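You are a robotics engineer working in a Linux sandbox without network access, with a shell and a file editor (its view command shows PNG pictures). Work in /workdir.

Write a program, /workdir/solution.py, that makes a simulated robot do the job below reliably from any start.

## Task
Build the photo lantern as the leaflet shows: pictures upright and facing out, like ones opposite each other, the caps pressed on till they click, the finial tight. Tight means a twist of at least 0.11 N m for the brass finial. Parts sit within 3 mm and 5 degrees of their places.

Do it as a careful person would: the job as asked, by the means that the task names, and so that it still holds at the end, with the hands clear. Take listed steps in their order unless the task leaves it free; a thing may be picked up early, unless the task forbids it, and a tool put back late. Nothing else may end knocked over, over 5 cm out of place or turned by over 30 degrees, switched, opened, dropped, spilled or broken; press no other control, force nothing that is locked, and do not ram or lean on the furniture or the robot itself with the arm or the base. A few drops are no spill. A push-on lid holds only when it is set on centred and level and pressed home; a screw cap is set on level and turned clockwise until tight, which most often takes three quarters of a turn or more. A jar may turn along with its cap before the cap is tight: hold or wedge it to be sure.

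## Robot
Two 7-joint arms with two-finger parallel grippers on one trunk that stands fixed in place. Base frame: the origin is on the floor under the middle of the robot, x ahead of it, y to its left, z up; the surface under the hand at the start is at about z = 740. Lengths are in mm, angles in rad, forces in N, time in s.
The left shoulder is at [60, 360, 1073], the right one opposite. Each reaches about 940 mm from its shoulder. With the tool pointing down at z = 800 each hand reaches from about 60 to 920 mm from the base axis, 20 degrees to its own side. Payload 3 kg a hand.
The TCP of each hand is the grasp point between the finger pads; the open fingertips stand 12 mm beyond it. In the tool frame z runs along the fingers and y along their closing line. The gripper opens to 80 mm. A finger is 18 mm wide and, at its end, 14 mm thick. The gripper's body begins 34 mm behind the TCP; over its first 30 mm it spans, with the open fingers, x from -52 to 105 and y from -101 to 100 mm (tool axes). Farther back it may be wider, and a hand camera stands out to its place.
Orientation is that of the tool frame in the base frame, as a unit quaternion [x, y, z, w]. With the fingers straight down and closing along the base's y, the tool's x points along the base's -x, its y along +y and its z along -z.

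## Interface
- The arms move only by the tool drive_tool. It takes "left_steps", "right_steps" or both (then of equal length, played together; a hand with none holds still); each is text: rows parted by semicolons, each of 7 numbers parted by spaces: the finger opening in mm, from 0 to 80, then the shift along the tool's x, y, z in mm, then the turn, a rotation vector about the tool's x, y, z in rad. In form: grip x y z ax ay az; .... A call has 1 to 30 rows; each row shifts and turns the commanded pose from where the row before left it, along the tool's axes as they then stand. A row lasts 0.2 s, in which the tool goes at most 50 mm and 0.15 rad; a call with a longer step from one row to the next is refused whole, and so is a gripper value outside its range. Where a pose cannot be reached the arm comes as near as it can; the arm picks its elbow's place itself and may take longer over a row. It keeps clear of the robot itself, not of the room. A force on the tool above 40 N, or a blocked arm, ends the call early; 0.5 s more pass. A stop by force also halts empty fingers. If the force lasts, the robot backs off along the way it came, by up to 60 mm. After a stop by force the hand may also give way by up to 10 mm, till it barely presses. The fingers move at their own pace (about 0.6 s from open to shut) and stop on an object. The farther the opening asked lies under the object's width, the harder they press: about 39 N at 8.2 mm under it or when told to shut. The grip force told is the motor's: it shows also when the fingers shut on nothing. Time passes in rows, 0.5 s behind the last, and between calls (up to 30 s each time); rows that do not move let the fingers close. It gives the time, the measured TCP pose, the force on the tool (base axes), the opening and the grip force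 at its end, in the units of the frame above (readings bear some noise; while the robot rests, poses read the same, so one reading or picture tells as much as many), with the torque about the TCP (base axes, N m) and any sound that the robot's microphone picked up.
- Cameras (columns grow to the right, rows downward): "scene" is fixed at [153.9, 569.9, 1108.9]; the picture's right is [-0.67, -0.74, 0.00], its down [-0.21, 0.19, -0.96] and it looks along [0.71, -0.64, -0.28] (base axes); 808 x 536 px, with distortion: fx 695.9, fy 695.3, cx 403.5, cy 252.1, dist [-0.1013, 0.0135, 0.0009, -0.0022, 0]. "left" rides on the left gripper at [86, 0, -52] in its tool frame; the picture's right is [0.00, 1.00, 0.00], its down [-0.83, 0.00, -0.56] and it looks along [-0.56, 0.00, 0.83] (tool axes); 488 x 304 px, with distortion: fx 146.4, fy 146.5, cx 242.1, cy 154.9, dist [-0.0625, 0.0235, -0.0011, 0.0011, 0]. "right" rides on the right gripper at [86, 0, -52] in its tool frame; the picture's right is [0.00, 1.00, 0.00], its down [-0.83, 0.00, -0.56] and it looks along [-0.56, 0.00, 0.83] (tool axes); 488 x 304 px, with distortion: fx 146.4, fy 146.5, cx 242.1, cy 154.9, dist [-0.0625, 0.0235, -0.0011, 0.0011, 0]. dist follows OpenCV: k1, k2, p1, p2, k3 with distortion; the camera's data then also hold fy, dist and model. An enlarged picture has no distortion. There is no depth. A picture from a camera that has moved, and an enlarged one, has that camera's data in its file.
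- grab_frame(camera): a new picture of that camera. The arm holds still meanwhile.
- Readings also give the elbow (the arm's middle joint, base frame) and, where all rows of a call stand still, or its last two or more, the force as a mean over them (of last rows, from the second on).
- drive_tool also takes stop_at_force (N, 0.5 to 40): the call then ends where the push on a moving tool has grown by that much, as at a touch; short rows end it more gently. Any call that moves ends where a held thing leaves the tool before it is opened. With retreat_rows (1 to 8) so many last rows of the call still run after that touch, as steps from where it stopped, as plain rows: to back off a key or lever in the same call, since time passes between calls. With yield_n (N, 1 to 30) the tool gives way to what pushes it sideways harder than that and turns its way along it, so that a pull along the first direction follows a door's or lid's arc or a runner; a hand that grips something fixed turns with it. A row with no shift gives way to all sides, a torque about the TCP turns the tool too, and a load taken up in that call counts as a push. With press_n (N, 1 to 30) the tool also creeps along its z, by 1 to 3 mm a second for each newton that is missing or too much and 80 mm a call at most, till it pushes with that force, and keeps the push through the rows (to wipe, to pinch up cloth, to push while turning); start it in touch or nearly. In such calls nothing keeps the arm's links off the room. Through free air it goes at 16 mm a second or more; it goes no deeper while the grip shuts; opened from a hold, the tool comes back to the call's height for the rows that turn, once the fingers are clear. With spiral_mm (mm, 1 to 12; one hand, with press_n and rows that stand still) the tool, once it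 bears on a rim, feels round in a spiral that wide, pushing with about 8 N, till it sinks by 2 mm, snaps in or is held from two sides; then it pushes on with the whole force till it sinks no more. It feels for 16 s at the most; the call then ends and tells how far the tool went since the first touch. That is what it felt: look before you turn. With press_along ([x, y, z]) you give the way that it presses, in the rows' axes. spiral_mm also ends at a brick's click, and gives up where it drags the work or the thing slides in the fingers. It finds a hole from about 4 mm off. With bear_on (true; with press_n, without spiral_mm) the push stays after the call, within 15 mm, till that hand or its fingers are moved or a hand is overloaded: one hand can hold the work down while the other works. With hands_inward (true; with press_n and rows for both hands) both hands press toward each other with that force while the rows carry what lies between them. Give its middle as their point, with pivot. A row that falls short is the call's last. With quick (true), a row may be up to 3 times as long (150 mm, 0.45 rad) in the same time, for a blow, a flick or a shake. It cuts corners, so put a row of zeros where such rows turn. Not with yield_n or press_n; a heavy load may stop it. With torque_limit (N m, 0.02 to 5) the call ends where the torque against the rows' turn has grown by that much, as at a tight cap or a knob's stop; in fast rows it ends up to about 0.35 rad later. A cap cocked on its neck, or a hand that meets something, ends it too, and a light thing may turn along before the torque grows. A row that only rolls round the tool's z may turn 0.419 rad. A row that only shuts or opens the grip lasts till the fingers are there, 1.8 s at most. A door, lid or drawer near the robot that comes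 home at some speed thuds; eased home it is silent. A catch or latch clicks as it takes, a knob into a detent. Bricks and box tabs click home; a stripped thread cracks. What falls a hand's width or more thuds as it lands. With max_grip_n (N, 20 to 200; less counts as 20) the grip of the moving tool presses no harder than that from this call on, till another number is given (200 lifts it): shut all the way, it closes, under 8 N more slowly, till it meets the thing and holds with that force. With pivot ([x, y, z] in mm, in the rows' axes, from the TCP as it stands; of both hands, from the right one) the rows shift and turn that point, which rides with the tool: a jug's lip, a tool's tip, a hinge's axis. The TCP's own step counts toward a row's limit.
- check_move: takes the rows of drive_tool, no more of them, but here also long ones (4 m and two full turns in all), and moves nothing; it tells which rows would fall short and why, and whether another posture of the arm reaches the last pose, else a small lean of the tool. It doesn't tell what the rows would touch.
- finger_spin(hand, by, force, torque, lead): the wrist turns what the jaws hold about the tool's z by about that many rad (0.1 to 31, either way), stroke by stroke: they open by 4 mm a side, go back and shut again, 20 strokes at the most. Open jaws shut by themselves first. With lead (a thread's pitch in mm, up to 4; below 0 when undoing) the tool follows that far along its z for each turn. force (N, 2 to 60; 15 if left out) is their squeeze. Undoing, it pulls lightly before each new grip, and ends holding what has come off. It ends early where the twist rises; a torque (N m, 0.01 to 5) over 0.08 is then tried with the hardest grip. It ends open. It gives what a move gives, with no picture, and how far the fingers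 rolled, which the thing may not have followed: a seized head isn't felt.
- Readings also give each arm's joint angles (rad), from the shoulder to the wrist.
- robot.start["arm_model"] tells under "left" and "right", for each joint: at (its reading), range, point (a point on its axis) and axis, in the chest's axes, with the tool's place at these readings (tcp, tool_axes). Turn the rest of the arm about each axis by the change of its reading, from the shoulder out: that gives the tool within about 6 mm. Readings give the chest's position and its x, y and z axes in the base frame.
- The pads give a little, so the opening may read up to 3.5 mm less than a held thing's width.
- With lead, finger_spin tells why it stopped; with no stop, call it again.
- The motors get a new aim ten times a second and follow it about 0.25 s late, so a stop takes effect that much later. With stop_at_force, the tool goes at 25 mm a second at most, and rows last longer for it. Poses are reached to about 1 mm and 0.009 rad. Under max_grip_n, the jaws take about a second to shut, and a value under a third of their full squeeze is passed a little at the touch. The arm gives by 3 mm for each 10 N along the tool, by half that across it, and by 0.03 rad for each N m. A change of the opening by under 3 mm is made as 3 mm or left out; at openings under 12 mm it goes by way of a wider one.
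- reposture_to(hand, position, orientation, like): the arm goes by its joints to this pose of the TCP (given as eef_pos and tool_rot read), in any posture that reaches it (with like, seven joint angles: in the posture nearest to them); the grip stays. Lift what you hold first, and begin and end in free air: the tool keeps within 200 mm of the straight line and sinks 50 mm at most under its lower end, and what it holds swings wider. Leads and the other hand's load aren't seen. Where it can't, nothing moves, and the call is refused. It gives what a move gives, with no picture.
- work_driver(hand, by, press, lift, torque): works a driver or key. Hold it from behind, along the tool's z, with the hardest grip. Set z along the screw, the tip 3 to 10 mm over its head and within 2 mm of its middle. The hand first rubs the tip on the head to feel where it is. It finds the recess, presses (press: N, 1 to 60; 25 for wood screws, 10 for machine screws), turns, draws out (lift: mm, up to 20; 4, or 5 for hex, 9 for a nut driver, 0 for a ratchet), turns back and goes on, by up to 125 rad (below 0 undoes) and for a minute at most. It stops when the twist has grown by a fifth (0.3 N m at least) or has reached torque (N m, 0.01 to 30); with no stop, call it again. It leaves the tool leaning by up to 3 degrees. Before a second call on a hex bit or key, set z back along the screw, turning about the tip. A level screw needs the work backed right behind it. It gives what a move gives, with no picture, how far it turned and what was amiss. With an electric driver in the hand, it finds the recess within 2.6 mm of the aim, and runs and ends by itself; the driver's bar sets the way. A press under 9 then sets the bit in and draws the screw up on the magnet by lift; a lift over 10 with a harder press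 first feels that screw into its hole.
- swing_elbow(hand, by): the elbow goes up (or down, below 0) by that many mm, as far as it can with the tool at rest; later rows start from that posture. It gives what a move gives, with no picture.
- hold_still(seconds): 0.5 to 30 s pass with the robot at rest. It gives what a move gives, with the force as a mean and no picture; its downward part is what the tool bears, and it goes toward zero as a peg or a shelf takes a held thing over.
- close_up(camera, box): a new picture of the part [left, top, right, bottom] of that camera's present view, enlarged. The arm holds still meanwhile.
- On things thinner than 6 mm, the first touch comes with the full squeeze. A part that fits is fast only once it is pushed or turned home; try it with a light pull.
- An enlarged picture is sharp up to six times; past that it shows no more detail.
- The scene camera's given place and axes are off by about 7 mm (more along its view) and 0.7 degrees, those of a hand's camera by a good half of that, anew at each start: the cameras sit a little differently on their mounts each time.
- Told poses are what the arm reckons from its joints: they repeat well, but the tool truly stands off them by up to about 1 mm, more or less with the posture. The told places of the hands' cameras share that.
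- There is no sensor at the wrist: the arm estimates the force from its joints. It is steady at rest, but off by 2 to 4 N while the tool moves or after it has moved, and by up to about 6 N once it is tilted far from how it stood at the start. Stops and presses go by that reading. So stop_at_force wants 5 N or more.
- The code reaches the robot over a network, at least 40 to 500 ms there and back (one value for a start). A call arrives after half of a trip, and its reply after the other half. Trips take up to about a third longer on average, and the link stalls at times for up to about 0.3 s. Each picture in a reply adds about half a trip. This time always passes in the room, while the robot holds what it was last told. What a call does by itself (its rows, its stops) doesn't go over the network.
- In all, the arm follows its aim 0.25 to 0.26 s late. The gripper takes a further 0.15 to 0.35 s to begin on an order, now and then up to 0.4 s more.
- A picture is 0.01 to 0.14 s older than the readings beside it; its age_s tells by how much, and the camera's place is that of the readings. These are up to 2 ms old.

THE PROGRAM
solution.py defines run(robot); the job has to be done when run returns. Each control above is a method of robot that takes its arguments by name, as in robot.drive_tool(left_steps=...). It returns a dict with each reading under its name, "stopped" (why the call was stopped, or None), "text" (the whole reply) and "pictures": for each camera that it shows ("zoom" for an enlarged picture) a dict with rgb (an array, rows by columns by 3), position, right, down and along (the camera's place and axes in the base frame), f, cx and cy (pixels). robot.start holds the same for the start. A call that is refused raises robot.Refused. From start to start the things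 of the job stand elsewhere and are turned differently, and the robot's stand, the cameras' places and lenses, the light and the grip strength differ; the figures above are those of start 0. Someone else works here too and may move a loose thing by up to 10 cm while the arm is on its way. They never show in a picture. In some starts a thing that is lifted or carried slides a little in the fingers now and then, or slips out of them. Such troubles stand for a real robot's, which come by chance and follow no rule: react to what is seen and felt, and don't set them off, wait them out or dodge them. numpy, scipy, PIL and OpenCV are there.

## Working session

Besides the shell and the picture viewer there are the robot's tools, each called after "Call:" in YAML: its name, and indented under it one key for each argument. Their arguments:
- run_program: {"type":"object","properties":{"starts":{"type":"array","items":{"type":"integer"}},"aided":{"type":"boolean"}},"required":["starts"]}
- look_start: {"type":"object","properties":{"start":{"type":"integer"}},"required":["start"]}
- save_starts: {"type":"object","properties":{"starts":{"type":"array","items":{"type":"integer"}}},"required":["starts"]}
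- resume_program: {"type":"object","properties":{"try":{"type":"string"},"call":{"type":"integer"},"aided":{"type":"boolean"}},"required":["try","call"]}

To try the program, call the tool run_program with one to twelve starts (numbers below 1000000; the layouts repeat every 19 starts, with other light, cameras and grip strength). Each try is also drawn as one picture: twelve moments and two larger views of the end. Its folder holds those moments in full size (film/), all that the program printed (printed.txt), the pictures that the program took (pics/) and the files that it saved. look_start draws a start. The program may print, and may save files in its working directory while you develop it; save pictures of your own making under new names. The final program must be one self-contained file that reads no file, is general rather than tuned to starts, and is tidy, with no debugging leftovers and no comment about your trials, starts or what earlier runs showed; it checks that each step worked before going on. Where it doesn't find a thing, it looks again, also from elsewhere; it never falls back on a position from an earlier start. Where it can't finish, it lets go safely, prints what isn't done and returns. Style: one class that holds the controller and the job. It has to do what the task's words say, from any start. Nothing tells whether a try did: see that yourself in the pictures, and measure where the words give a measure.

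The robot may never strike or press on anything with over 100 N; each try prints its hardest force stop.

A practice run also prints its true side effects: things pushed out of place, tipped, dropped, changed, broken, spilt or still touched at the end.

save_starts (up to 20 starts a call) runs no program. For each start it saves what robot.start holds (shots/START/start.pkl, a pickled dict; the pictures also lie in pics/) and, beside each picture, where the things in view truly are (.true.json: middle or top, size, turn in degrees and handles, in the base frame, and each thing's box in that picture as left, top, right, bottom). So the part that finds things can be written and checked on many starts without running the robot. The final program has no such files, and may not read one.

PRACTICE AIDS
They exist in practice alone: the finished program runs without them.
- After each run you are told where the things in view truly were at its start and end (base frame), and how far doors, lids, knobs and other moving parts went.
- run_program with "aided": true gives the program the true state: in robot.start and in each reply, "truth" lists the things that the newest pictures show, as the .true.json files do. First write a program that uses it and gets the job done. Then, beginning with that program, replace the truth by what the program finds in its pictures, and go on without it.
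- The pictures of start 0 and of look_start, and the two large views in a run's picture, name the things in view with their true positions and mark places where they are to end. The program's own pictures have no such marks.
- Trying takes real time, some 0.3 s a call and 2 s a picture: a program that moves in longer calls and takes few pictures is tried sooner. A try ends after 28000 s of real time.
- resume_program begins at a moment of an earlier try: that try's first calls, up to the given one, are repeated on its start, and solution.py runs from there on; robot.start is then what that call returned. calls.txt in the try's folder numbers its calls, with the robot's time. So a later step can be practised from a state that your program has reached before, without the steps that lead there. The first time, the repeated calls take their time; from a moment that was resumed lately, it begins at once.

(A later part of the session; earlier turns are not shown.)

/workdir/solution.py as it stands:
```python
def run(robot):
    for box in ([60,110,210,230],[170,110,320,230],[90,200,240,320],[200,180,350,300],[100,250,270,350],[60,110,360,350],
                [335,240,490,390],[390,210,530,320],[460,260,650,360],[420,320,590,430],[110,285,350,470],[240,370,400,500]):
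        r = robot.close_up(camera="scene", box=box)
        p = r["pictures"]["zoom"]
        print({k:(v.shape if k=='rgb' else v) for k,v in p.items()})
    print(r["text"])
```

View /tmp/a.png

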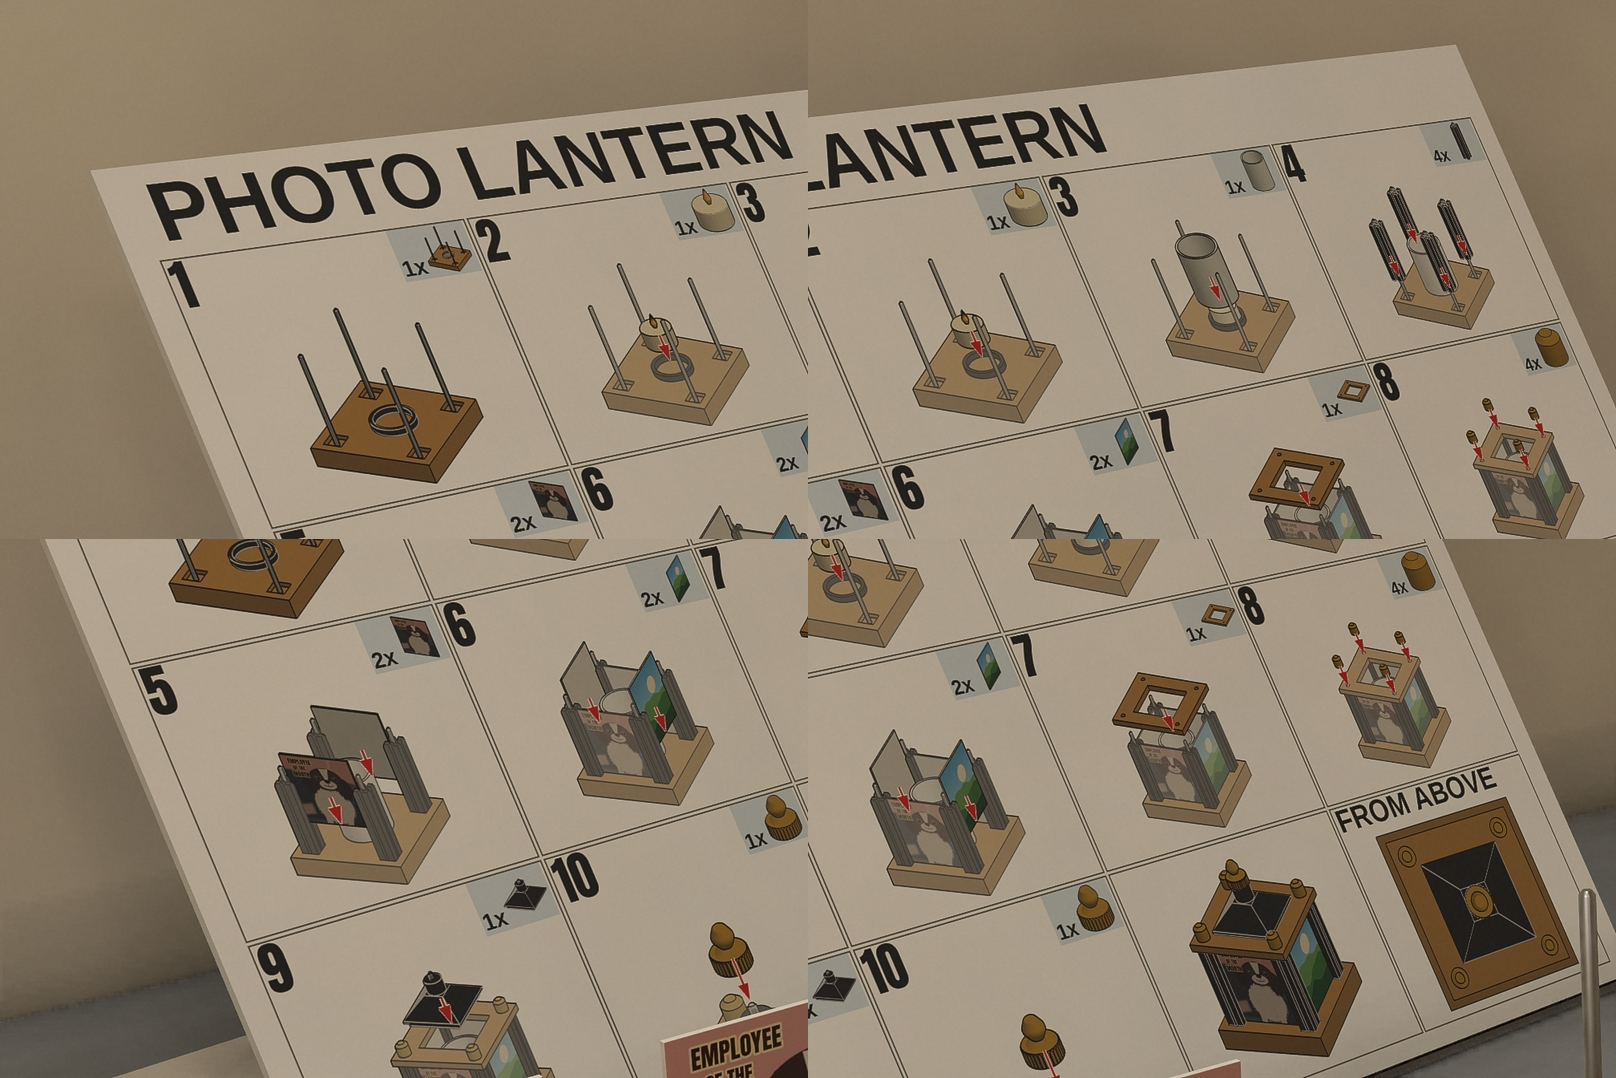

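View /tmp/b.png

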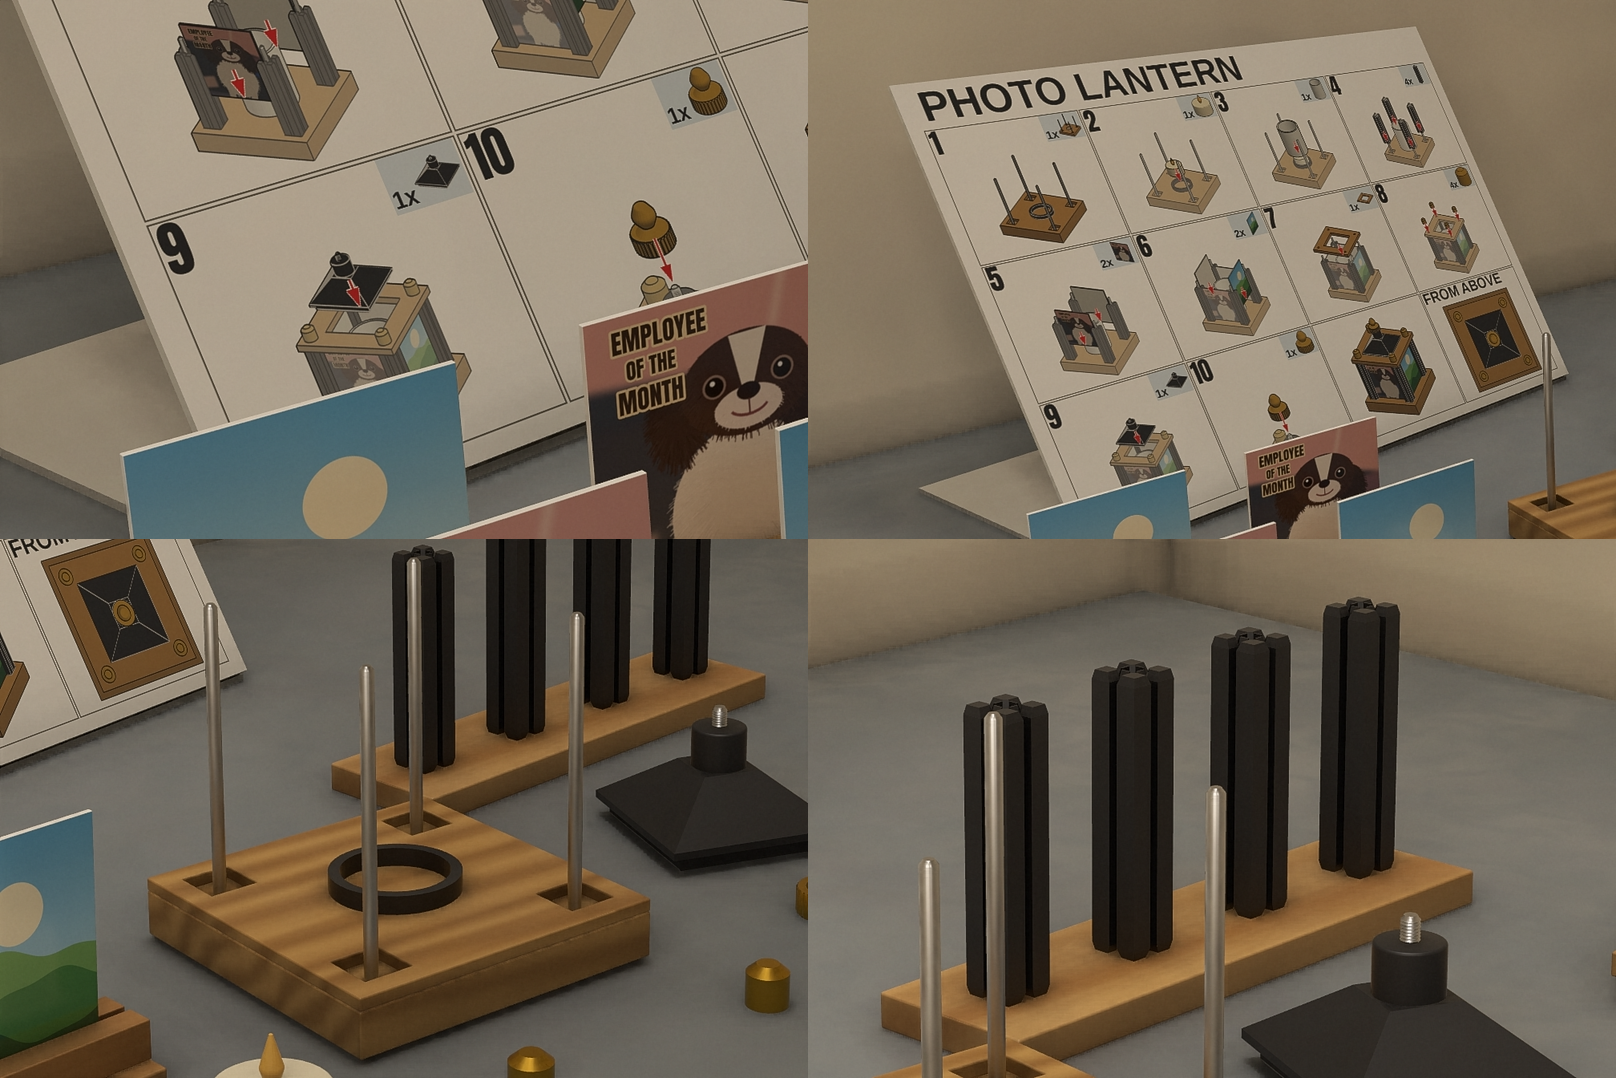

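View /tmp/c.png

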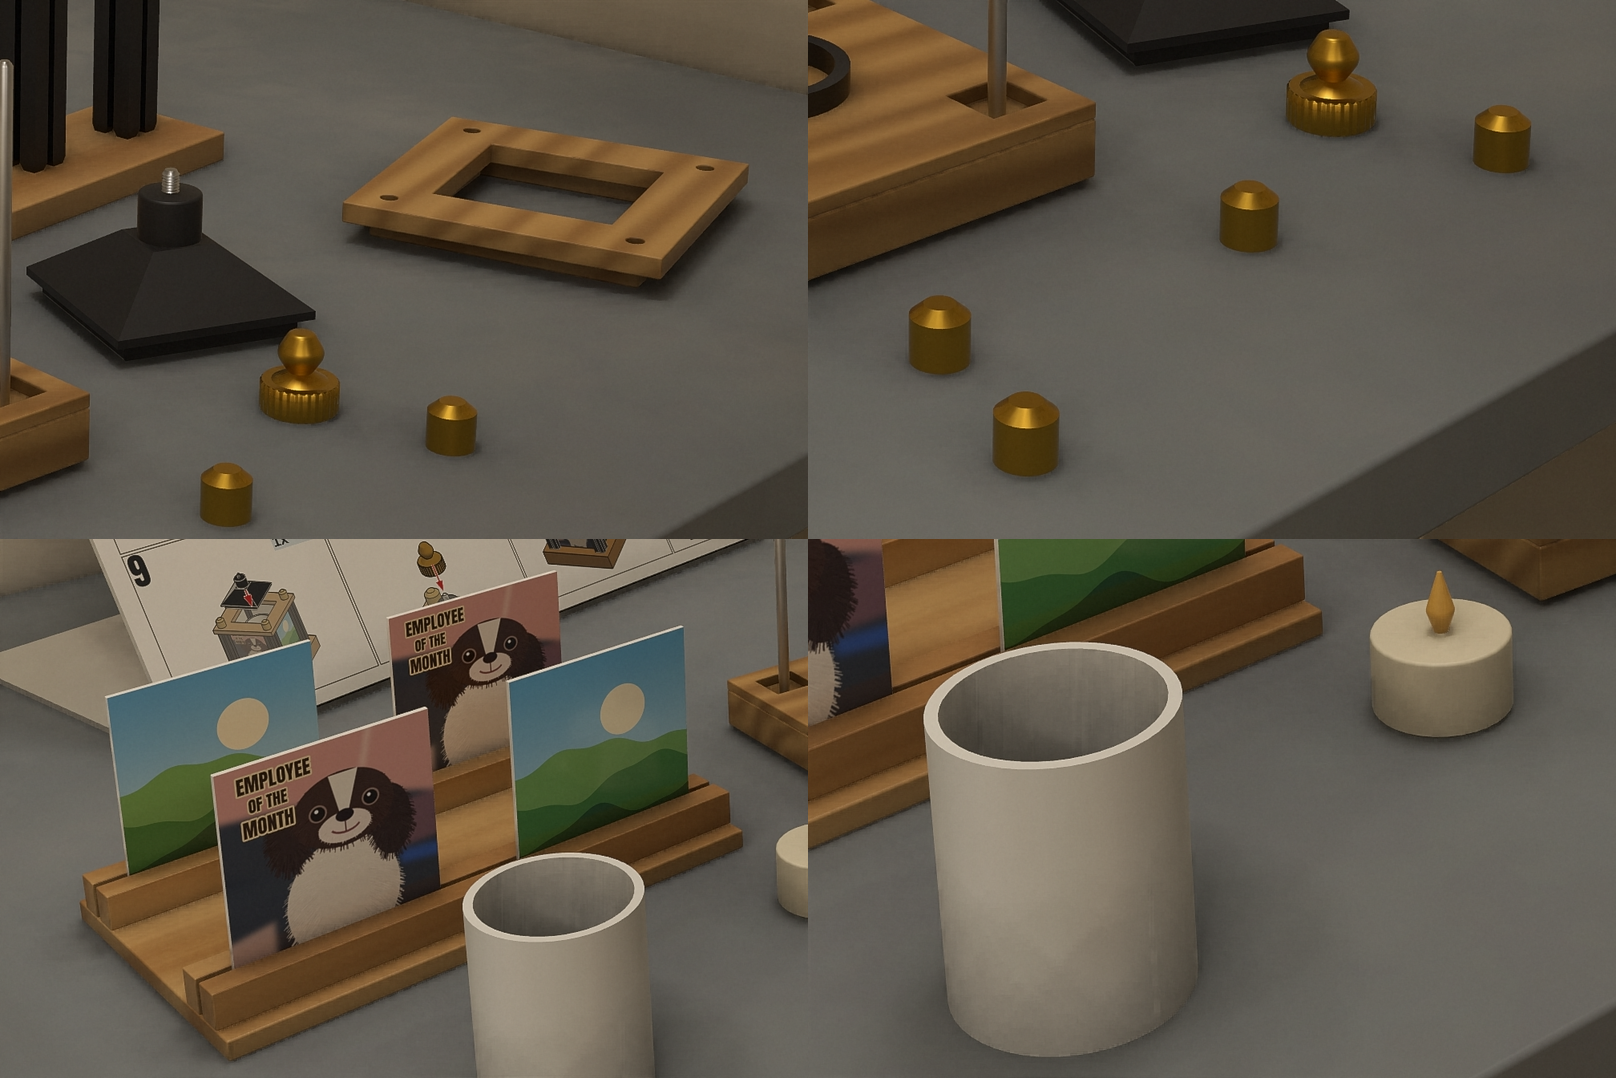

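View /workdir/runs/002_start0/film.png

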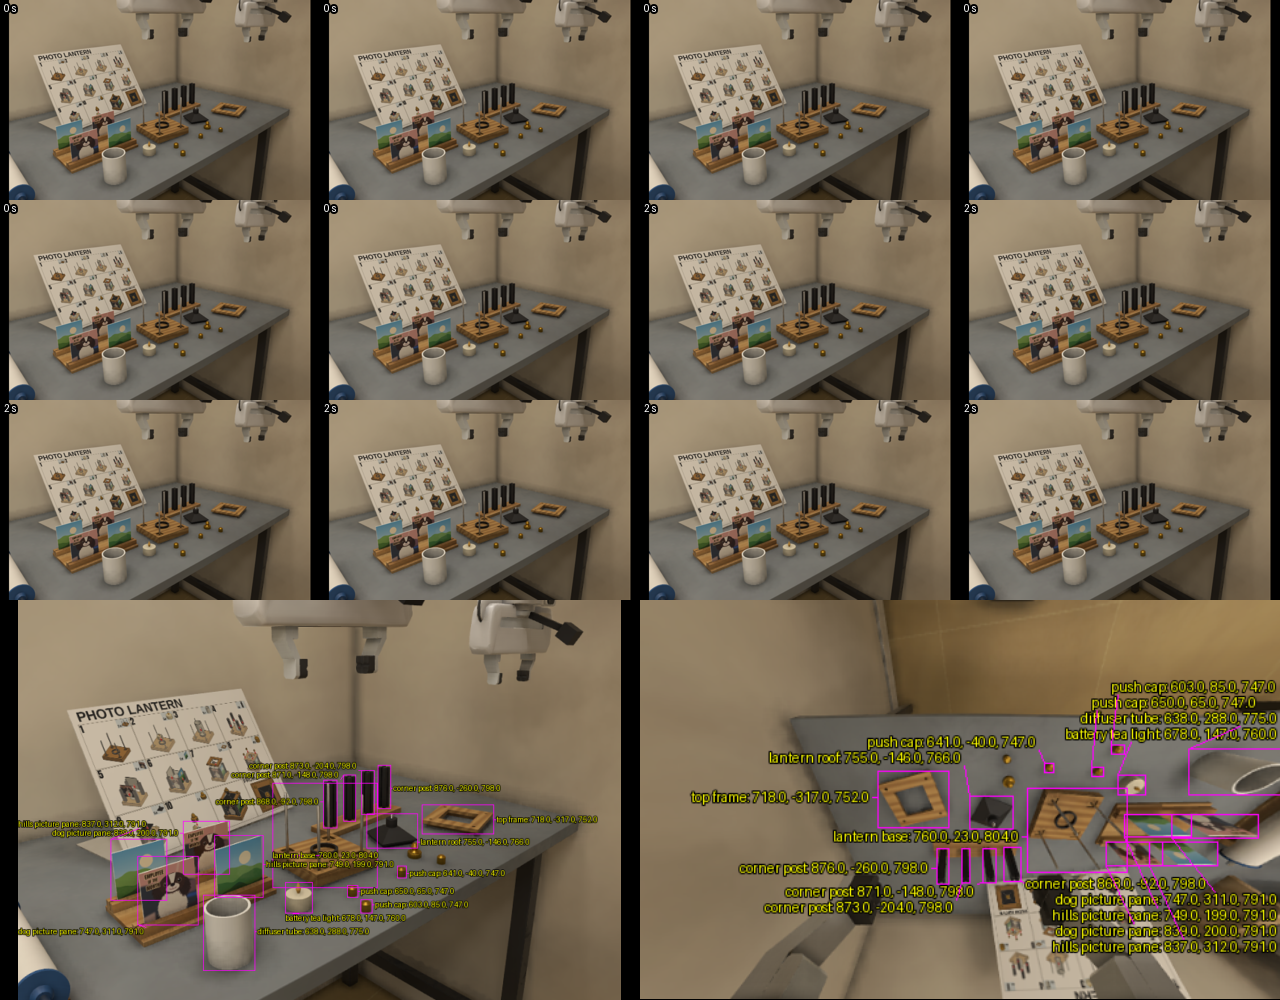

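```bash
cd /workdir; python3 - <<'EOF'
import cv2,glob,numpy as np,pickle
ims=[]
for s in range(1,13):
    d=pickle.load(open(f'shots/{s}/start.pkl','rb'))
    im=d['pictures']['scene']['rgb'][:,:,::-1]
    im=cv2.resize(im,(606,402),interpolation=cv2.INTER_AREA)
    cv2.putText(im,str(s),(5,25),0,1,(0,255,255),2)
    ims.append(im)
cv2.imwrite('/tmp/a.png',np.vstack([np.hstack(ims[i*3:i*3+3]) for i in range(4)]))
for s in range(19):
    d=pickle.load(open(f'shots/{s}/start.pkl','rb'))
    p=d['pictures']['scene'];l=d['pictures']['left'];r=d['pictures']['right']
    print(s,p['position'],p['along'],p['f'],p['rgb'].shape,'|',l['f'],r['f'],l['rgb'].shape,d['left_eef_pos'],d['right_eef_pos'],d['chest position'])
EOF
```

```text
0 [ 153.9  569.9 1108.9] [ 0.7118 -0.6424 -0.2842] 695.9 (536, 808, 3) | 146.4 146.4 (304, 488, 3) [524.2, 218.0, 1091.7] [574.9, -221.6, 1056.8] [0.1, -0.1, 1073.0]
1 [ 505.8  814.4 1124.1] [ 0.2993 -0.8983 -0.3218] 695.9 (536, 808, 3) | 146.4 146.4 (304, 488, 3) [578.6, 355.6, 1065.2] [621.8, -192.0, 1065.2] [-0.1, -0.1, 1073.1]
2 [ 275.4  688.9 1115.8] [ 0.5581 -0.7744 -0.2981] 695.9 (536, 808, 3) | 146.4 146.4 (304, 488, 3) [508.5, 283.5, 1073.6] [620.2, -148.5, 1017.1] [0.1, 0.1, 1073.0]
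3 [ 394.1  742.4 1172.7] [ 0.4209 -0.8408 -0.3403] 695.9 (536, 808, 3) | 146.4 146.4 (304, 488, 3) [582.6, 331.7, 993.0] [648.4, -198.0, 1093.9] [0.1, -0.1, 1073.0]
4 [ 557.7  791.3 1237.5] [ 0.2573 -0.8564 -0.4476] 664.2 (536, 808, 3) | 146.4 146.4 (304, 488, 3) [480.2, 229.6, 1072.4] [501.5, -169.6, 986.9] [0.2, -0.1, 1072.9]
5 [ 279.9  682.6 1242.5] [ 0.5254 -0.7011 -0.4821] 695.9 (536, 808, 3) | 146.4 146.4 (304, 488, 3) [598.3, 255.3, 1057.5] [642.7, -212.2, 987.6] [-0.0, -0.1, 1073.0]
6 [ 387.3  783.5 1054.1] [ 0.4122 -0.8859 -0.2126] 695.9 (536, 808, 3) | 146.4 146.4 (304, 488, 3) [568.5, 363.5, 1026.8] [607.9, -198.0, 1033.4] [-0.0, -0.0, 1072.9]
7 [ 415.6  765.7 1207.1] [ 0.3849 -0.837  -0.389 ] 695.9 (536, 808, 3) | 146.4 146.4 (304, 488, 3) [516.2, 323.6, 1016.6] [605.2, -175.3, 1062.5] [-0.2, -0.0, 1073.1]
8 [ 328.7  656.7 1265.3] [ 0.4965 -0.7233 -0.48  ] 681.5 (536, 808, 3) | 146.4 146.4 (304, 488, 3) [517.6, 220.4, 1090.3] [667.5, -184.7, 1043.4] [0.1, 0.1, 1073.0]
9 [ 496.   789.4 1197.7] [ 0.3116 -0.8664 -0.3902] 695.9 (536, 808, 3) | 146.4 146.4 (304, 488, 3) [548.6, 332.1, 1056.9] [488.7, -174.0, 991.5] [0.1, -0.1, 1073.0]
10 [ 535.7  761.1 1250.9] [ 0.2204 -0.8617 -0.457 ] 695.9 (536, 808, 3) | 146.4 146.4 (304, 488, 3) [460.5, 248.0, 1072.7] [631.9, -244.8, 1027.3] [0.2, -0.1, 1072.9]
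11 [  75.8  517.5 1157.4] [ 0.7566 -0.5667 -0.3261] 695.9 (536, 808, 3) | 146.4 146.4 (304, 488, 3) [567.3, 344.6, 1087.3] [524.3, -195.2, 1087.6] [-0.1, 0.1, 1072.9]
12 [ 297.   676.9 1150.7] [ 0.5284 -0.7665 -0.365 ] 695.9 (536, 808, 3) | 146.4 146.4 (304, 488, 3) [643.7, 247.6, 1059.5] [538.5, -183.7, 1038.1] [-0.0, 0.1, 1073.0]
13 [ 144.8  581.3 1254.3] [ 0.6458 -0.6268 -0.436 ] 695.9 (536, 808, 3) | 146.4 146.4 (304, 488, 3) [586.9, 370.2, 1087.3] [491.2, -204.1, 1045.7] [0.0, 0.1, 1073.2]
14 [ 532.5  740.6 1169.6] [ 0.2891 -0.8806 -0.3754] 662.7 (536, 808, 3) | 146.4 146.4 (304, 488, 3) [524.7, 290.4, 1011.6] [582.4, -265.0, 1010.5] [0.0, 0.2, 1073.1]
15 [ 285.   666.4 1104.9] [ 0.5619 -0.7704 -0.3012] 695.9 (536, 808, 3) | 146.4 146.4 (304, 488, 3) [569.7, 286.3, 1054.5] [609.9, -229.0, 1032.7] [0.1, 0.1, 1073.1]
16 [ 235.6  634.1 1150.1] [ 0.5981 -0.7097 -0.3723] 695.9 (536, 808, 3) | 146.4 146.4 (304, 488, 3) [515.4, 274.5, 1076.0] [529.6, -196.9, 1022.4] [-0.0, -0.2, 1073.1]
17 [ 431.1  751.9 1170.2] [ 0.3781 -0.8391 -0.3911] 695.9 (536, 808, 3) | 146.4 146.4 (304, 488, 3) [589.8, 270.9, 1036.4] [624.0, -139.6, 1026.8] [0.0, 0.1, 1073.1]
18 [ 398.6  720.9 1228.2] [ 0.4814 -0.7613 -0.4344] 694.9 (536, 808, 3) | 146.4 146.4 (304, 488, 3) [469.0, 266.3, 998.1] [513.7, -185.0, 1022.1] [-0.1, 0.0, 1072.9]
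```

View /tmp/a.png

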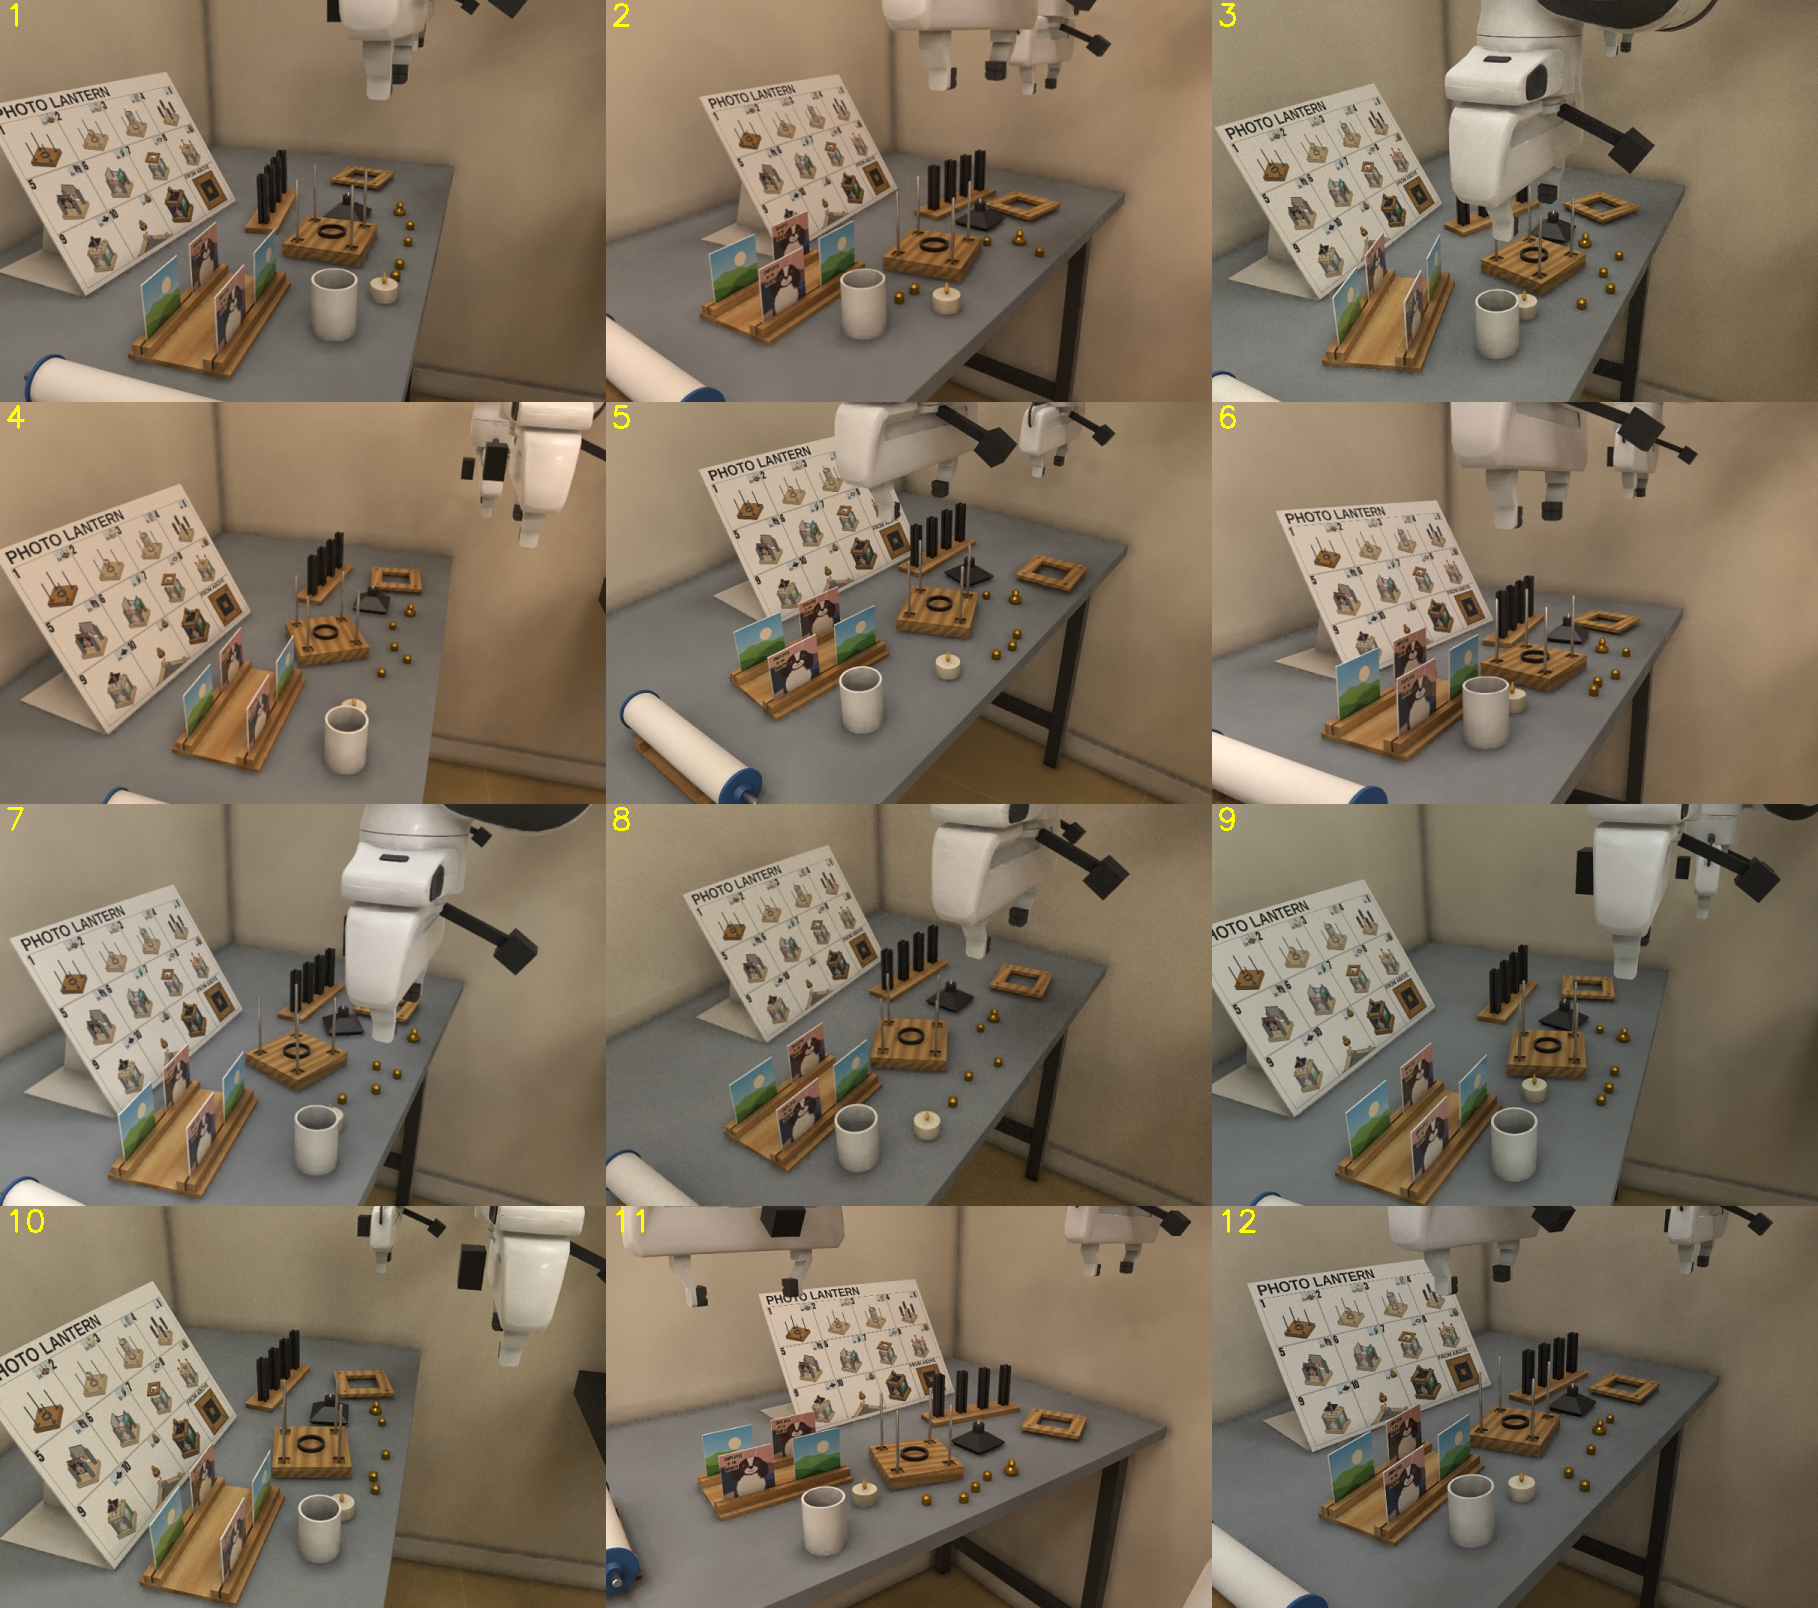

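```bash
mkdir -p /workdir/dev; cd /workdir; cat > dev/kin.py <<'EOF'
import numpy as np, pickle
from scipy.spatial.transform import Rotation as Ro
class Kin:
    def __init__(s,m,chest=(0,0,1073)):
        s.q0=np.array(m['at']);s.rng=np.array(m['range']);s.P=np.array(m['point'])+chest
        s.A=np.array(m['axis']);s.A/=np.linalg.norm(s.A,axis=1)[:,None]
        s.t=np.array(m['tcp'])+chest;s.R=Ro.from_matrix(np.array(m['tool_axes']).T).as_matrix()
    def fk(s,q):
        R=np.eye(3);t=np.zeros(3);ax=[];pt=[]
        for i in range(7):
            a=R@s.A[i];p=R@s.P[i]+t;ax.append(a);pt.append(p)
            Q=Ro.from_rotvec(a*(q[i]-s.q0[i])).as_matrix()
            R=Q@R;t=Q@(t-p)+p
        return R@s.t+t,R@s.R,np.array(ax),np.array(pt)
    def ik(s,p,R,q):
        q=np.array(q,float)
        for it in range(150):
            t,Rr,ax,pt=s.fk(q)
            e=np.r_[p-t,300*Ro.from_matrix(R@Rr.T).as_rotvec()]
            if np.linalg.norm(e)<0.2:break
            J=np.vstack([np.cross(ax,t-pt).T,300*ax.T])
            dq=J.T@np.linalg.solve(J@J.T+100*np.eye(6),e)
            dq*=min(1,0.25/abs(dq).max())
            q=np.clip(q+dq,s.rng[:,0],s.rng[:,1])
        return q,np.linalg.norm(e)
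def ori(yaw,tilt):
    # yaw deg about z from default; tilt>0: fingers point away from the camera side
    return Ro.from_euler('z',yaw,degrees=True).as_matrix()@np.diag([-1.,1,-1])@Ro.from_euler('y',-tilt,degrees=True).as_matrix()
if __name__=='__main__':
    d=pickle.load(open('/workdir/shots/0/start.pkl','rb'))
    k=Kin(d['arm_model']['right'])
    print(ori(0,20)[:,2])
    for name,p in [('post far',(906,-63,835)),('post',(868,-92,835)),('post',(857,-4,835)),('post up',(906,-63,900)),('rod',(817,-43,950)),('rod',(817,-43,840)),('base',(766,2,770)),('base',(766,45,940)),('rodL',(811,53,950)),('rodLn',(715,50,950))]:
        out=[]
        for tilt in range(0,61,5):
            q,e=k.ik(np.array(p,float),ori(0,tilt),k.q0)
            out.append(f'{q[3]:.2f}' if e<1 else f'-{e:.0f}-')
        print(name,p,' '.join(out))
EOF
python3 dev/kin.py
cat > solution.py <<'EOF'
import time, os, sys
import numpy as np
from scipy.spatial.transform import Rotation as Ro
def run(robot):
    print(os.getcwd(), os.listdir('.'), os.path.exists('/workdir/dev/kin.py'), sys.version)
    print([m for m in dir(robot) if not m.startswith('_')])
    t=time.time()
    r=robot.drive_tool(right_steps="80 -30 0 10 0 0 0;80 -30 0 10 0 0 0")
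    print(time.time()-t, r['text'], r.keys(), list(r['pictures']));t=time.time()
    r=robot.drive_tool(right_steps="40 0 0 0 0 0 0")
    print(time.time()-t, r['right_eef_pos'],r['t']);t=time.time()
    r=robot.drive_tool(right_steps=";".join(["40 0 0 1 0 0 0.05"]*30))
    print(time.time()-t, r['right_eef_pos'],r['right_tool_rot'],r['t']);t=time.time()
    r=robot.grab_frame(camera='right')
    print(time.time()-t, r['text'], r.keys());t=time.time()
    r=robot.close_up(camera='right',box=[200,100,290,160])
    print(time.time()-t, r['text'], {k:(v.shape if k=='rgb' else v) for k,v in r['pictures']['zoom'].items()});t=time.time()
    r=robot.close_up(camera='right',box=[200,100,260,200])
    print(time.time()-t, r['text'], {k:(v.shape if k=='rgb' else v) for k,v in r['pictures']['zoom'].items()});t=time.time()
    r=robot.check_move(right_steps="40 0 600 0 0 0 0")
    print(time.time()-t, r);t=time.time()
    r=robot.hold_still(seconds=5)
    print(time.time()-t, r['text']);t=time.time()
    r=robot.reposture_to(hand='right',position=[700,-200,950],orientation=[0,1,0,0])
    print(time.time()-t, r['text']);t=time.time()
EOF
```

```text
[ 0.34202014  0.         -0.93969262]
post far (906, -63, 835) -82- -64- -53- -41- -30- -19- -10- 0.47 0.71 0.80 0.84 0.86 0.87
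post (868, -92, 835) -39- -26- -12- 0.60 0.87 1.01 1.10 1.16 1.21 1.24 1.25 1.27 1.28
post (857, -4, 835) -57- -45- -33- -21- -9- 0.62 0.82 0.93 1.00 1.04 1.06 1.08 1.09
post up (906, -63, 900) -79- -64- -50- -36- -25- -14- -4- 0.73 0.86 0.94 0.98 1.00 1.01
rod (817, -43, 950) -16- 0.47 0.88 1.06 1.18 1.28 1.36 1.42 1.46 1.49 1.50 1.49 1.47
rod (817, -43, 840) -13- 0.62 0.91 1.06 1.17 1.25 1.31 1.36 1.39 1.41 1.42 1.43 1.45
base (766, 2, 770) 0.76 0.96 1.10 1.20 1.27 1.33 1.38 1.41 1.43 1.44 1.45 1.46 1.48
base (766, 45, 940) -10- 0.72 0.95 1.10 1.21 1.29 1.36 1.41 1.45 1.47 1.48 1.47 1.46
rodL (811, 53, 950) -48- -34- -20- -9- 0.72 0.92 1.04 1.13 1.19 1.23 1.26 1.27 1.27
rodLn (715, 50, 950) 1.04 1.18 1.29 1.38 1.46 1.52 1.58 1.61 1.64 1.65 1.65 1.64 -11-
```

Call:
run_program:
  starts: [0]

```text
start 0: the program ran to its end; ended at 17 s after 9 calls; force stops 0; side effects: none; picture: runs/003_start0/film.png
truly, at the start (base frame, mm): lantern base middle [760.0, 23.0, 804.0], turned -94.0 degrees; battery tea light middle [678.0, 147.0, 760.0], turned -170.0 degrees; diffuser tube middle [638.0, 288.0, 775.0], turned -160.0 degrees; top frame middle [718.0, -317.0, 752.0], turned -74.0 degrees; lantern roof middle [755.0, -146.0, 766.0], turned -112.0 degrees; corner post middle [868.0, -92.0, 798.0], turned -87.0 degrees; dog picture pane middle [747.0, 311.0, 791.0], turned -89.0 degrees; corner post middle [871.0, -148.0, 798.0], turned -87.0 degrees; hills picture pane middle [749.0, 199.0, 791.0], turned -89.0 degrees; corner post middle [873.0, -204.0, 798.0], turned -87.0 degrees; dog picture pane middle [839.0, 200.0, 791.0], turned -89.0 degrees; corner post middle [876.0, -260.0, 798.0], turned -87.0 degrees; hills picture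 pane middle [837.0, 312.0, 791.0], turned -89.0 degrees; push cap middle [650.0, 65.0, 747.0], turned 170.0 degrees; push cap middle [603.0, 85.0, 747.0], turned 170.0 degrees; push cap middle [641.0, -40.0, 747.0], turned 147.0 degrees
truly, at the end (base frame, mm): lantern base middle [760.0, 23.0, 804.0], turned -94.0 degrees; battery tea light middle [678.0, 147.0, 760.0], turned -170.0 degrees; diffuser tube middle [638.0, 288.0, 775.0], turned -160.0 degrees; top frame middle [718.0, -317.0, 752.0], turned -74.0 degrees; lantern roof middle [755.0, -146.0, 766.0], turned -112.0 degrees; corner post middle [868.0, -92.0, 798.0], turned -87.0 degrees; dog picture pane middle [747.0, 311.0, 791.0], turned -89.0 degrees; corner post middle [871.0, -148.0, 798.0], turned -87.0 degrees; hills picture pane middle [749.0, 199.0, 791.0], turned -89.0 degrees; corner post middle [873.0, -204.0, 798.0], turned -87.0 degrees; dog picture pane middle [839.0, 200.0, 791.0], turned -89.0 degrees; corner post middle [876.0, -260.0, 798.0], turned -87.0 degrees; hills picture pane middle [837.0, 312.0, 791.0], turned -89.0 degrees; push cap middle [650.0, 65.0, 747.0], turned 170.0 degrees; push cap middle [603.0, 85.0, 747.0], turned 170.0 degrees; push cap middle [641.0, -40.0, 747.0], turned 147.0 degrees
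5625 5.08 times; it has an f, cx and cy of its own {'position': array([ 630.9, -134.6, 1059.3]), 'right': array([ 0.9974,  0.0723, -0.0015]), 'down': array([ 0.0608, -0.8259,  0.5606]), 'along': array([ 0.0394, -0.5592, -0.8281]), 'f': 743.9, 'cx': 229.1, 'cy': 281.9, 'age_s': 0.113, 'rgb': (308, 488, 3)}
0.29908156394958496 3.05 times; it has an f, cx and cy of its own {'position': array([ 630.9, -134.7, 1059.3]), 'right': array([ 0.9973,  0.0726, -0.0014]), 'down': array([ 0.061 , -0.8259,  0.5606]), 'along': array([ 0.0396, -0.5592, -0.8281]), 'f': 446.2, 'cx': 281.5, 'cy': 169.1, 'age_s': 0.122, 'rgb': (308, 488, 3)}
0.31450843811035156 {'stopped': None, 'text': 'right hand would fall short: row 1 (row 1: the arm is stretched; short by 396.0 mm and 0.0 rad; no clear posture reaches the last pose from here)', 'right hand would fall short': 'row 1 (row 1: the arm is stretched; short by 396.0 mm and 0.0 rad; no clear posture reaches the last pose from here)', 'pictures': {}}
3.165532350540161 t: 14.7
left_eef_pos: [524.2, 218.1, 1091.7]
left_tool_rot: [0.0, 1.0, 0.0, 0.0]
left_wrist_force: [0.4, 0.2, -0.7]
left_mean force: [0.42, 0.13, -0.67]
left_ft_torque: [-0.21, 0.06, -0.02]
left_width: 80.1
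left_grip_force: 0.1
left_joint angles: [0.185, -0.202, 0.106, 2.243, 0.024, 1.101, 0.278]
left_elbow: [74.8, 347.8, 1399.1]
right_eef_pos: [635.3, -221.0, 1006.9]
right_tool_rot: [0.681, 0.732, 0.0, -0.001]
right_wrist_force: [-0.6, 0.0, 2.1]
right_mean force: [-0.58, -0.01, 2.14]
right_ft_torque: [-0.03, -0.2, 0.16]
right_width: 40.0
right_grip_force: 0.1
right_joint angles: [0.276, 0.195, -0.042, 1.986, 0.01, 0.96, 1.728]
right_elbow: [198.0, -324.0, 1367.0]
chest position: [0.1, -0.1, 1073.0]
chest axes: [[1.0, 0.0, 0.0], [0.0, 1.0, 0.0], [0.0, 0.0, 1.0]]
1.7662169933319092 t: 17.2
left_eef_pos: [524.2, 218.0, 1091.7]
left_tool_rot: [0.0, 1.0, 0.0, 0.0]
left_wrist_force: [0.1, 0.0, -0.5]
left_ft_torque: [-0.27, -0.02, -0.1]
left_width: 80.1
left_grip_force: 0.0
left_joint angles: [0.185, -0.202, 0.106, 2.241, 0.024, 1.101, 0.278]
left_elbow: [74.8, 347.8, 1399.1]
right_eef_pos: [700.0, -200.1, 949.7]
right_tool_rot: [-0.002, 1.0, -0.001, -0.001]
right_wrist_force: [0.0, -1.5, -0.6]
right_ft_torque: [0.04, 0.05, 0.02]
right_width: 40.0
right_grip_force: 0.1
right_joint angles: [-0.25, 0.534, 0.571, 1.737, -0.34, 0.972, 0.449]
right_elbow: [284.9, -371.0, 1310.1]
chest position: [0.1, -0.2, 1073.0]
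chest axes: [[1.0, 0.0, 0.0], [0.0, 1.0, 0.0], [0.0, 0.0, 1.0]]
```

```bash
cd /workdir; d=$(ls -d runs/* | tail -1); cat $d/printed.txt; ls $d/pics; cat $d/calls.txt
```

```text
/workdir/runs/003_start0 ['.link', 'solution.py', 'printed.txt', 'pics'] True 3.13.15 (main, Aug  5 2026, 12:25:43) [GCC 15.3.0]
['Refused', 'start']
0.6699330806732178 t: 1.0
left_eef_pos: [523.8, 218.1, 1091.9]
left_tool_rot: [0.0, 1.0, 0.0, 0.0]
left_wrist_force: [0.7, 0.4, -2.1]
left_ft_torque: [-0.13, 0.04, -0.14]
left_width: 80.1
left_grip_force: 0.0
left_joint angles: [0.185, -0.202, 0.106, 2.243, 0.024, 1.101, 0.278]
left_elbow: [74.8, 347.8, 1399.1]
right_eef_pos: [634.8, -221.3, 1036.9]
right_tool_rot: [0.0, 1.0, 0.0, -0.001]
right_wrist_force: [-1.4, -0.9, 1.0]
right_ft_torque: [0.02, -0.21, -0.05]
right_width: 80.1
right_grip_force: 0.1
right_joint angles: [0.173, 0.162, 0.066, 1.951, -0.012, 1.03, 0.244]
right_elbow: [189.2, -331.9, 1372.0]
right joints allow a turn about the tool's z of: [1.745, -3.84]
chest position: [-0.3, -0.1, 1073.0]
chest axes: [[1.0, 0.0, 0.0004], [0.0, 1.0, 0.0], [-0.0004, 0.0, 1.0]] dict_keys(['stopped', 'text', 't', 'left_eef_pos', 'left_tool_rot', 'left_wrist_force', 'left_ft_torque', 'left_width', 'left_grip_force', 'left_joint angles', 'left_elbow', 'right_eef_pos', 'right_tool_rot', 'right_wrist_force', 'right_ft_torque', 'right_width', 'right_grip_force', 'right_joint angles', 'right_elbow', "right joints allow a turn about the tool's z of", 'chest position', 'chest axes', 'pictures']) []
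0.6396589279174805 [635.0, -221.2, 1037.0] 2.1
3.738762140274048 [635.3, -221.0, 1006.8] [0.682, 0.731, 0.0, -0.001] 8.7
0.7056624889373779 taken dict_keys(['stopped', 'text', 'taken', 'pictures'])
0.3160552978515625 5.08 times; it has an f, cx and cy of its own {'position': array([ 630.9, -134.6, 1059.3]), 'right': array([ 0.9974,  0.0723, -0.0015]), 'down': array([ 0.0608, -0.8259,  0.5606]), 'along': array([ 0.0394, -0.5592, -0.8281]), 'f': 743.9, 'cx': 229.1, 'cy': 281.9, 'age_s': 0.113, 'rgb': (308, 488, 3)}
0.29908156394958496 3.05 times; it has an f, cx and cy of its own {'position': array([ 630.9, -134.7, 1059.3]), 'right': array([ 0.9973,  0.0726, -0.0014]), 'down': array([ 0.061 , -0.8259,  0.5606]), 'along': array([ 0.0396, -0.5592, -0.8281]), 'f': 446.2, 'cx': 281.5, 'cy': 169.1, 'age_s': 0.122, 'rgb': (308, 488, 3)}
0.31450843811035156 {'stopped': None, 'text': 'right hand would fall short: row 1 (row 1: the arm is stretched; short by 396.0 mm and 0.0 rad; no clear posture reaches the last pose from here)', 'right hand would fall short': 'row 1 (row 1: the arm is stretched; short by 396.0 mm and 0.0 rad; no clear posture reaches the last pose from here)', 'pictures': {}}
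3.165532350540161 t: 14.7
left_eef_pos: [524.2, 218.1, 1091.7]
left_tool_rot: [0.0, 1.0, 0.0, 0.0]
left_wrist_force: [0.4, 0.2, -0.7]
left_mean force: [0.42, 0.13, -0.67]
left_ft_torque: [-0.21, 0.06, -0.02]
left_width: 80.1
left_grip_force: 0.1
left_joint angles: [0.185, -0.202, 0.106, 2.243, 0.024, 1.101, 0.278]
left_elbow: [74.8, 347.8, 1399.1]
right_eef_pos: [635.3, -221.0, 1006.9]
right_tool_rot: [0.681, 0.732, 0.0, -0.001]
right_wrist_force: [-0.6, 0.0, 2.1]
right_mean force: [-0.58, -0.01, 2.14]
right_ft_torque: [-0.03, -0.2, 0.16]
right_width: 40.0
right_grip_force: 0.1
right_joint angles: [0.276, 0.195, -0.042, 1.986, 0.01, 0.96, 1.728]
right_elbow: [198.0, -324.0, 1367.0]
chest position: [0.1, -0.1, 1073.0]
chest axes: [[1.0, 0.0, 0.0], [0.0, 1.0, 0.0], [0.0, 0.0, 1.0]]
1.7662169933319092 t: 17.2
left_eef_pos: [524.2, 218.0, 1091.7]
left_tool_rot: [0.0, 1.0, 0.0, 0.0]
left_wrist_force: [0.1, 0.0, -0.5]
left_ft_torque: [-0.27, -0.02, -0.1]
left_width: 80.1
left_grip_force: 0.0
left_joint angles: [0.185, -0.202, 0.106, 2.241, 0.024, 1.101, 0.278]
left_elbow: [74.8, 347.8, 1399.1]
right_eef_pos: [700.0, -200.1, 949.7]
right_tool_rot: [-0.002, 1.0, -0.001, -0.001]
right_wrist_force: [0.0, -1.5, -0.6]
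right_ft_torque: [0.04, 0.05, 0.02]
right_width: 40.0
right_grip_force: 0.1
right_joint angles: [-0.25, 0.534, 0.571, 1.737, -0.34, 0.972, 0.449]
right_elbow: [284.9, -371.0, 1310.1]
chest position: [0.1, -0.2, 1073.0]
chest axes: [[1.0, 0.0, 0.0], [0.0, 1.0, 0.0], [0.0, 0.0, 1.0]]
000_left.json
000_left.png
000_right.json
000_right.png
000_scene.json
000_scene.png
005_right.json
005_right.png
006_zoom.json
006_zoom.png
007_zoom.json
007_zoom.png
1 1.0 s drive_tool
2 2.1 s drive_tool
3 8.7 s drive_tool
4 8.8 s grab_frame
5 8.9 s close_up
6 9.0 s close_up
7 9.1 s check_move
8 14.7 s hold_still
9 17.2 s reposture_to
```

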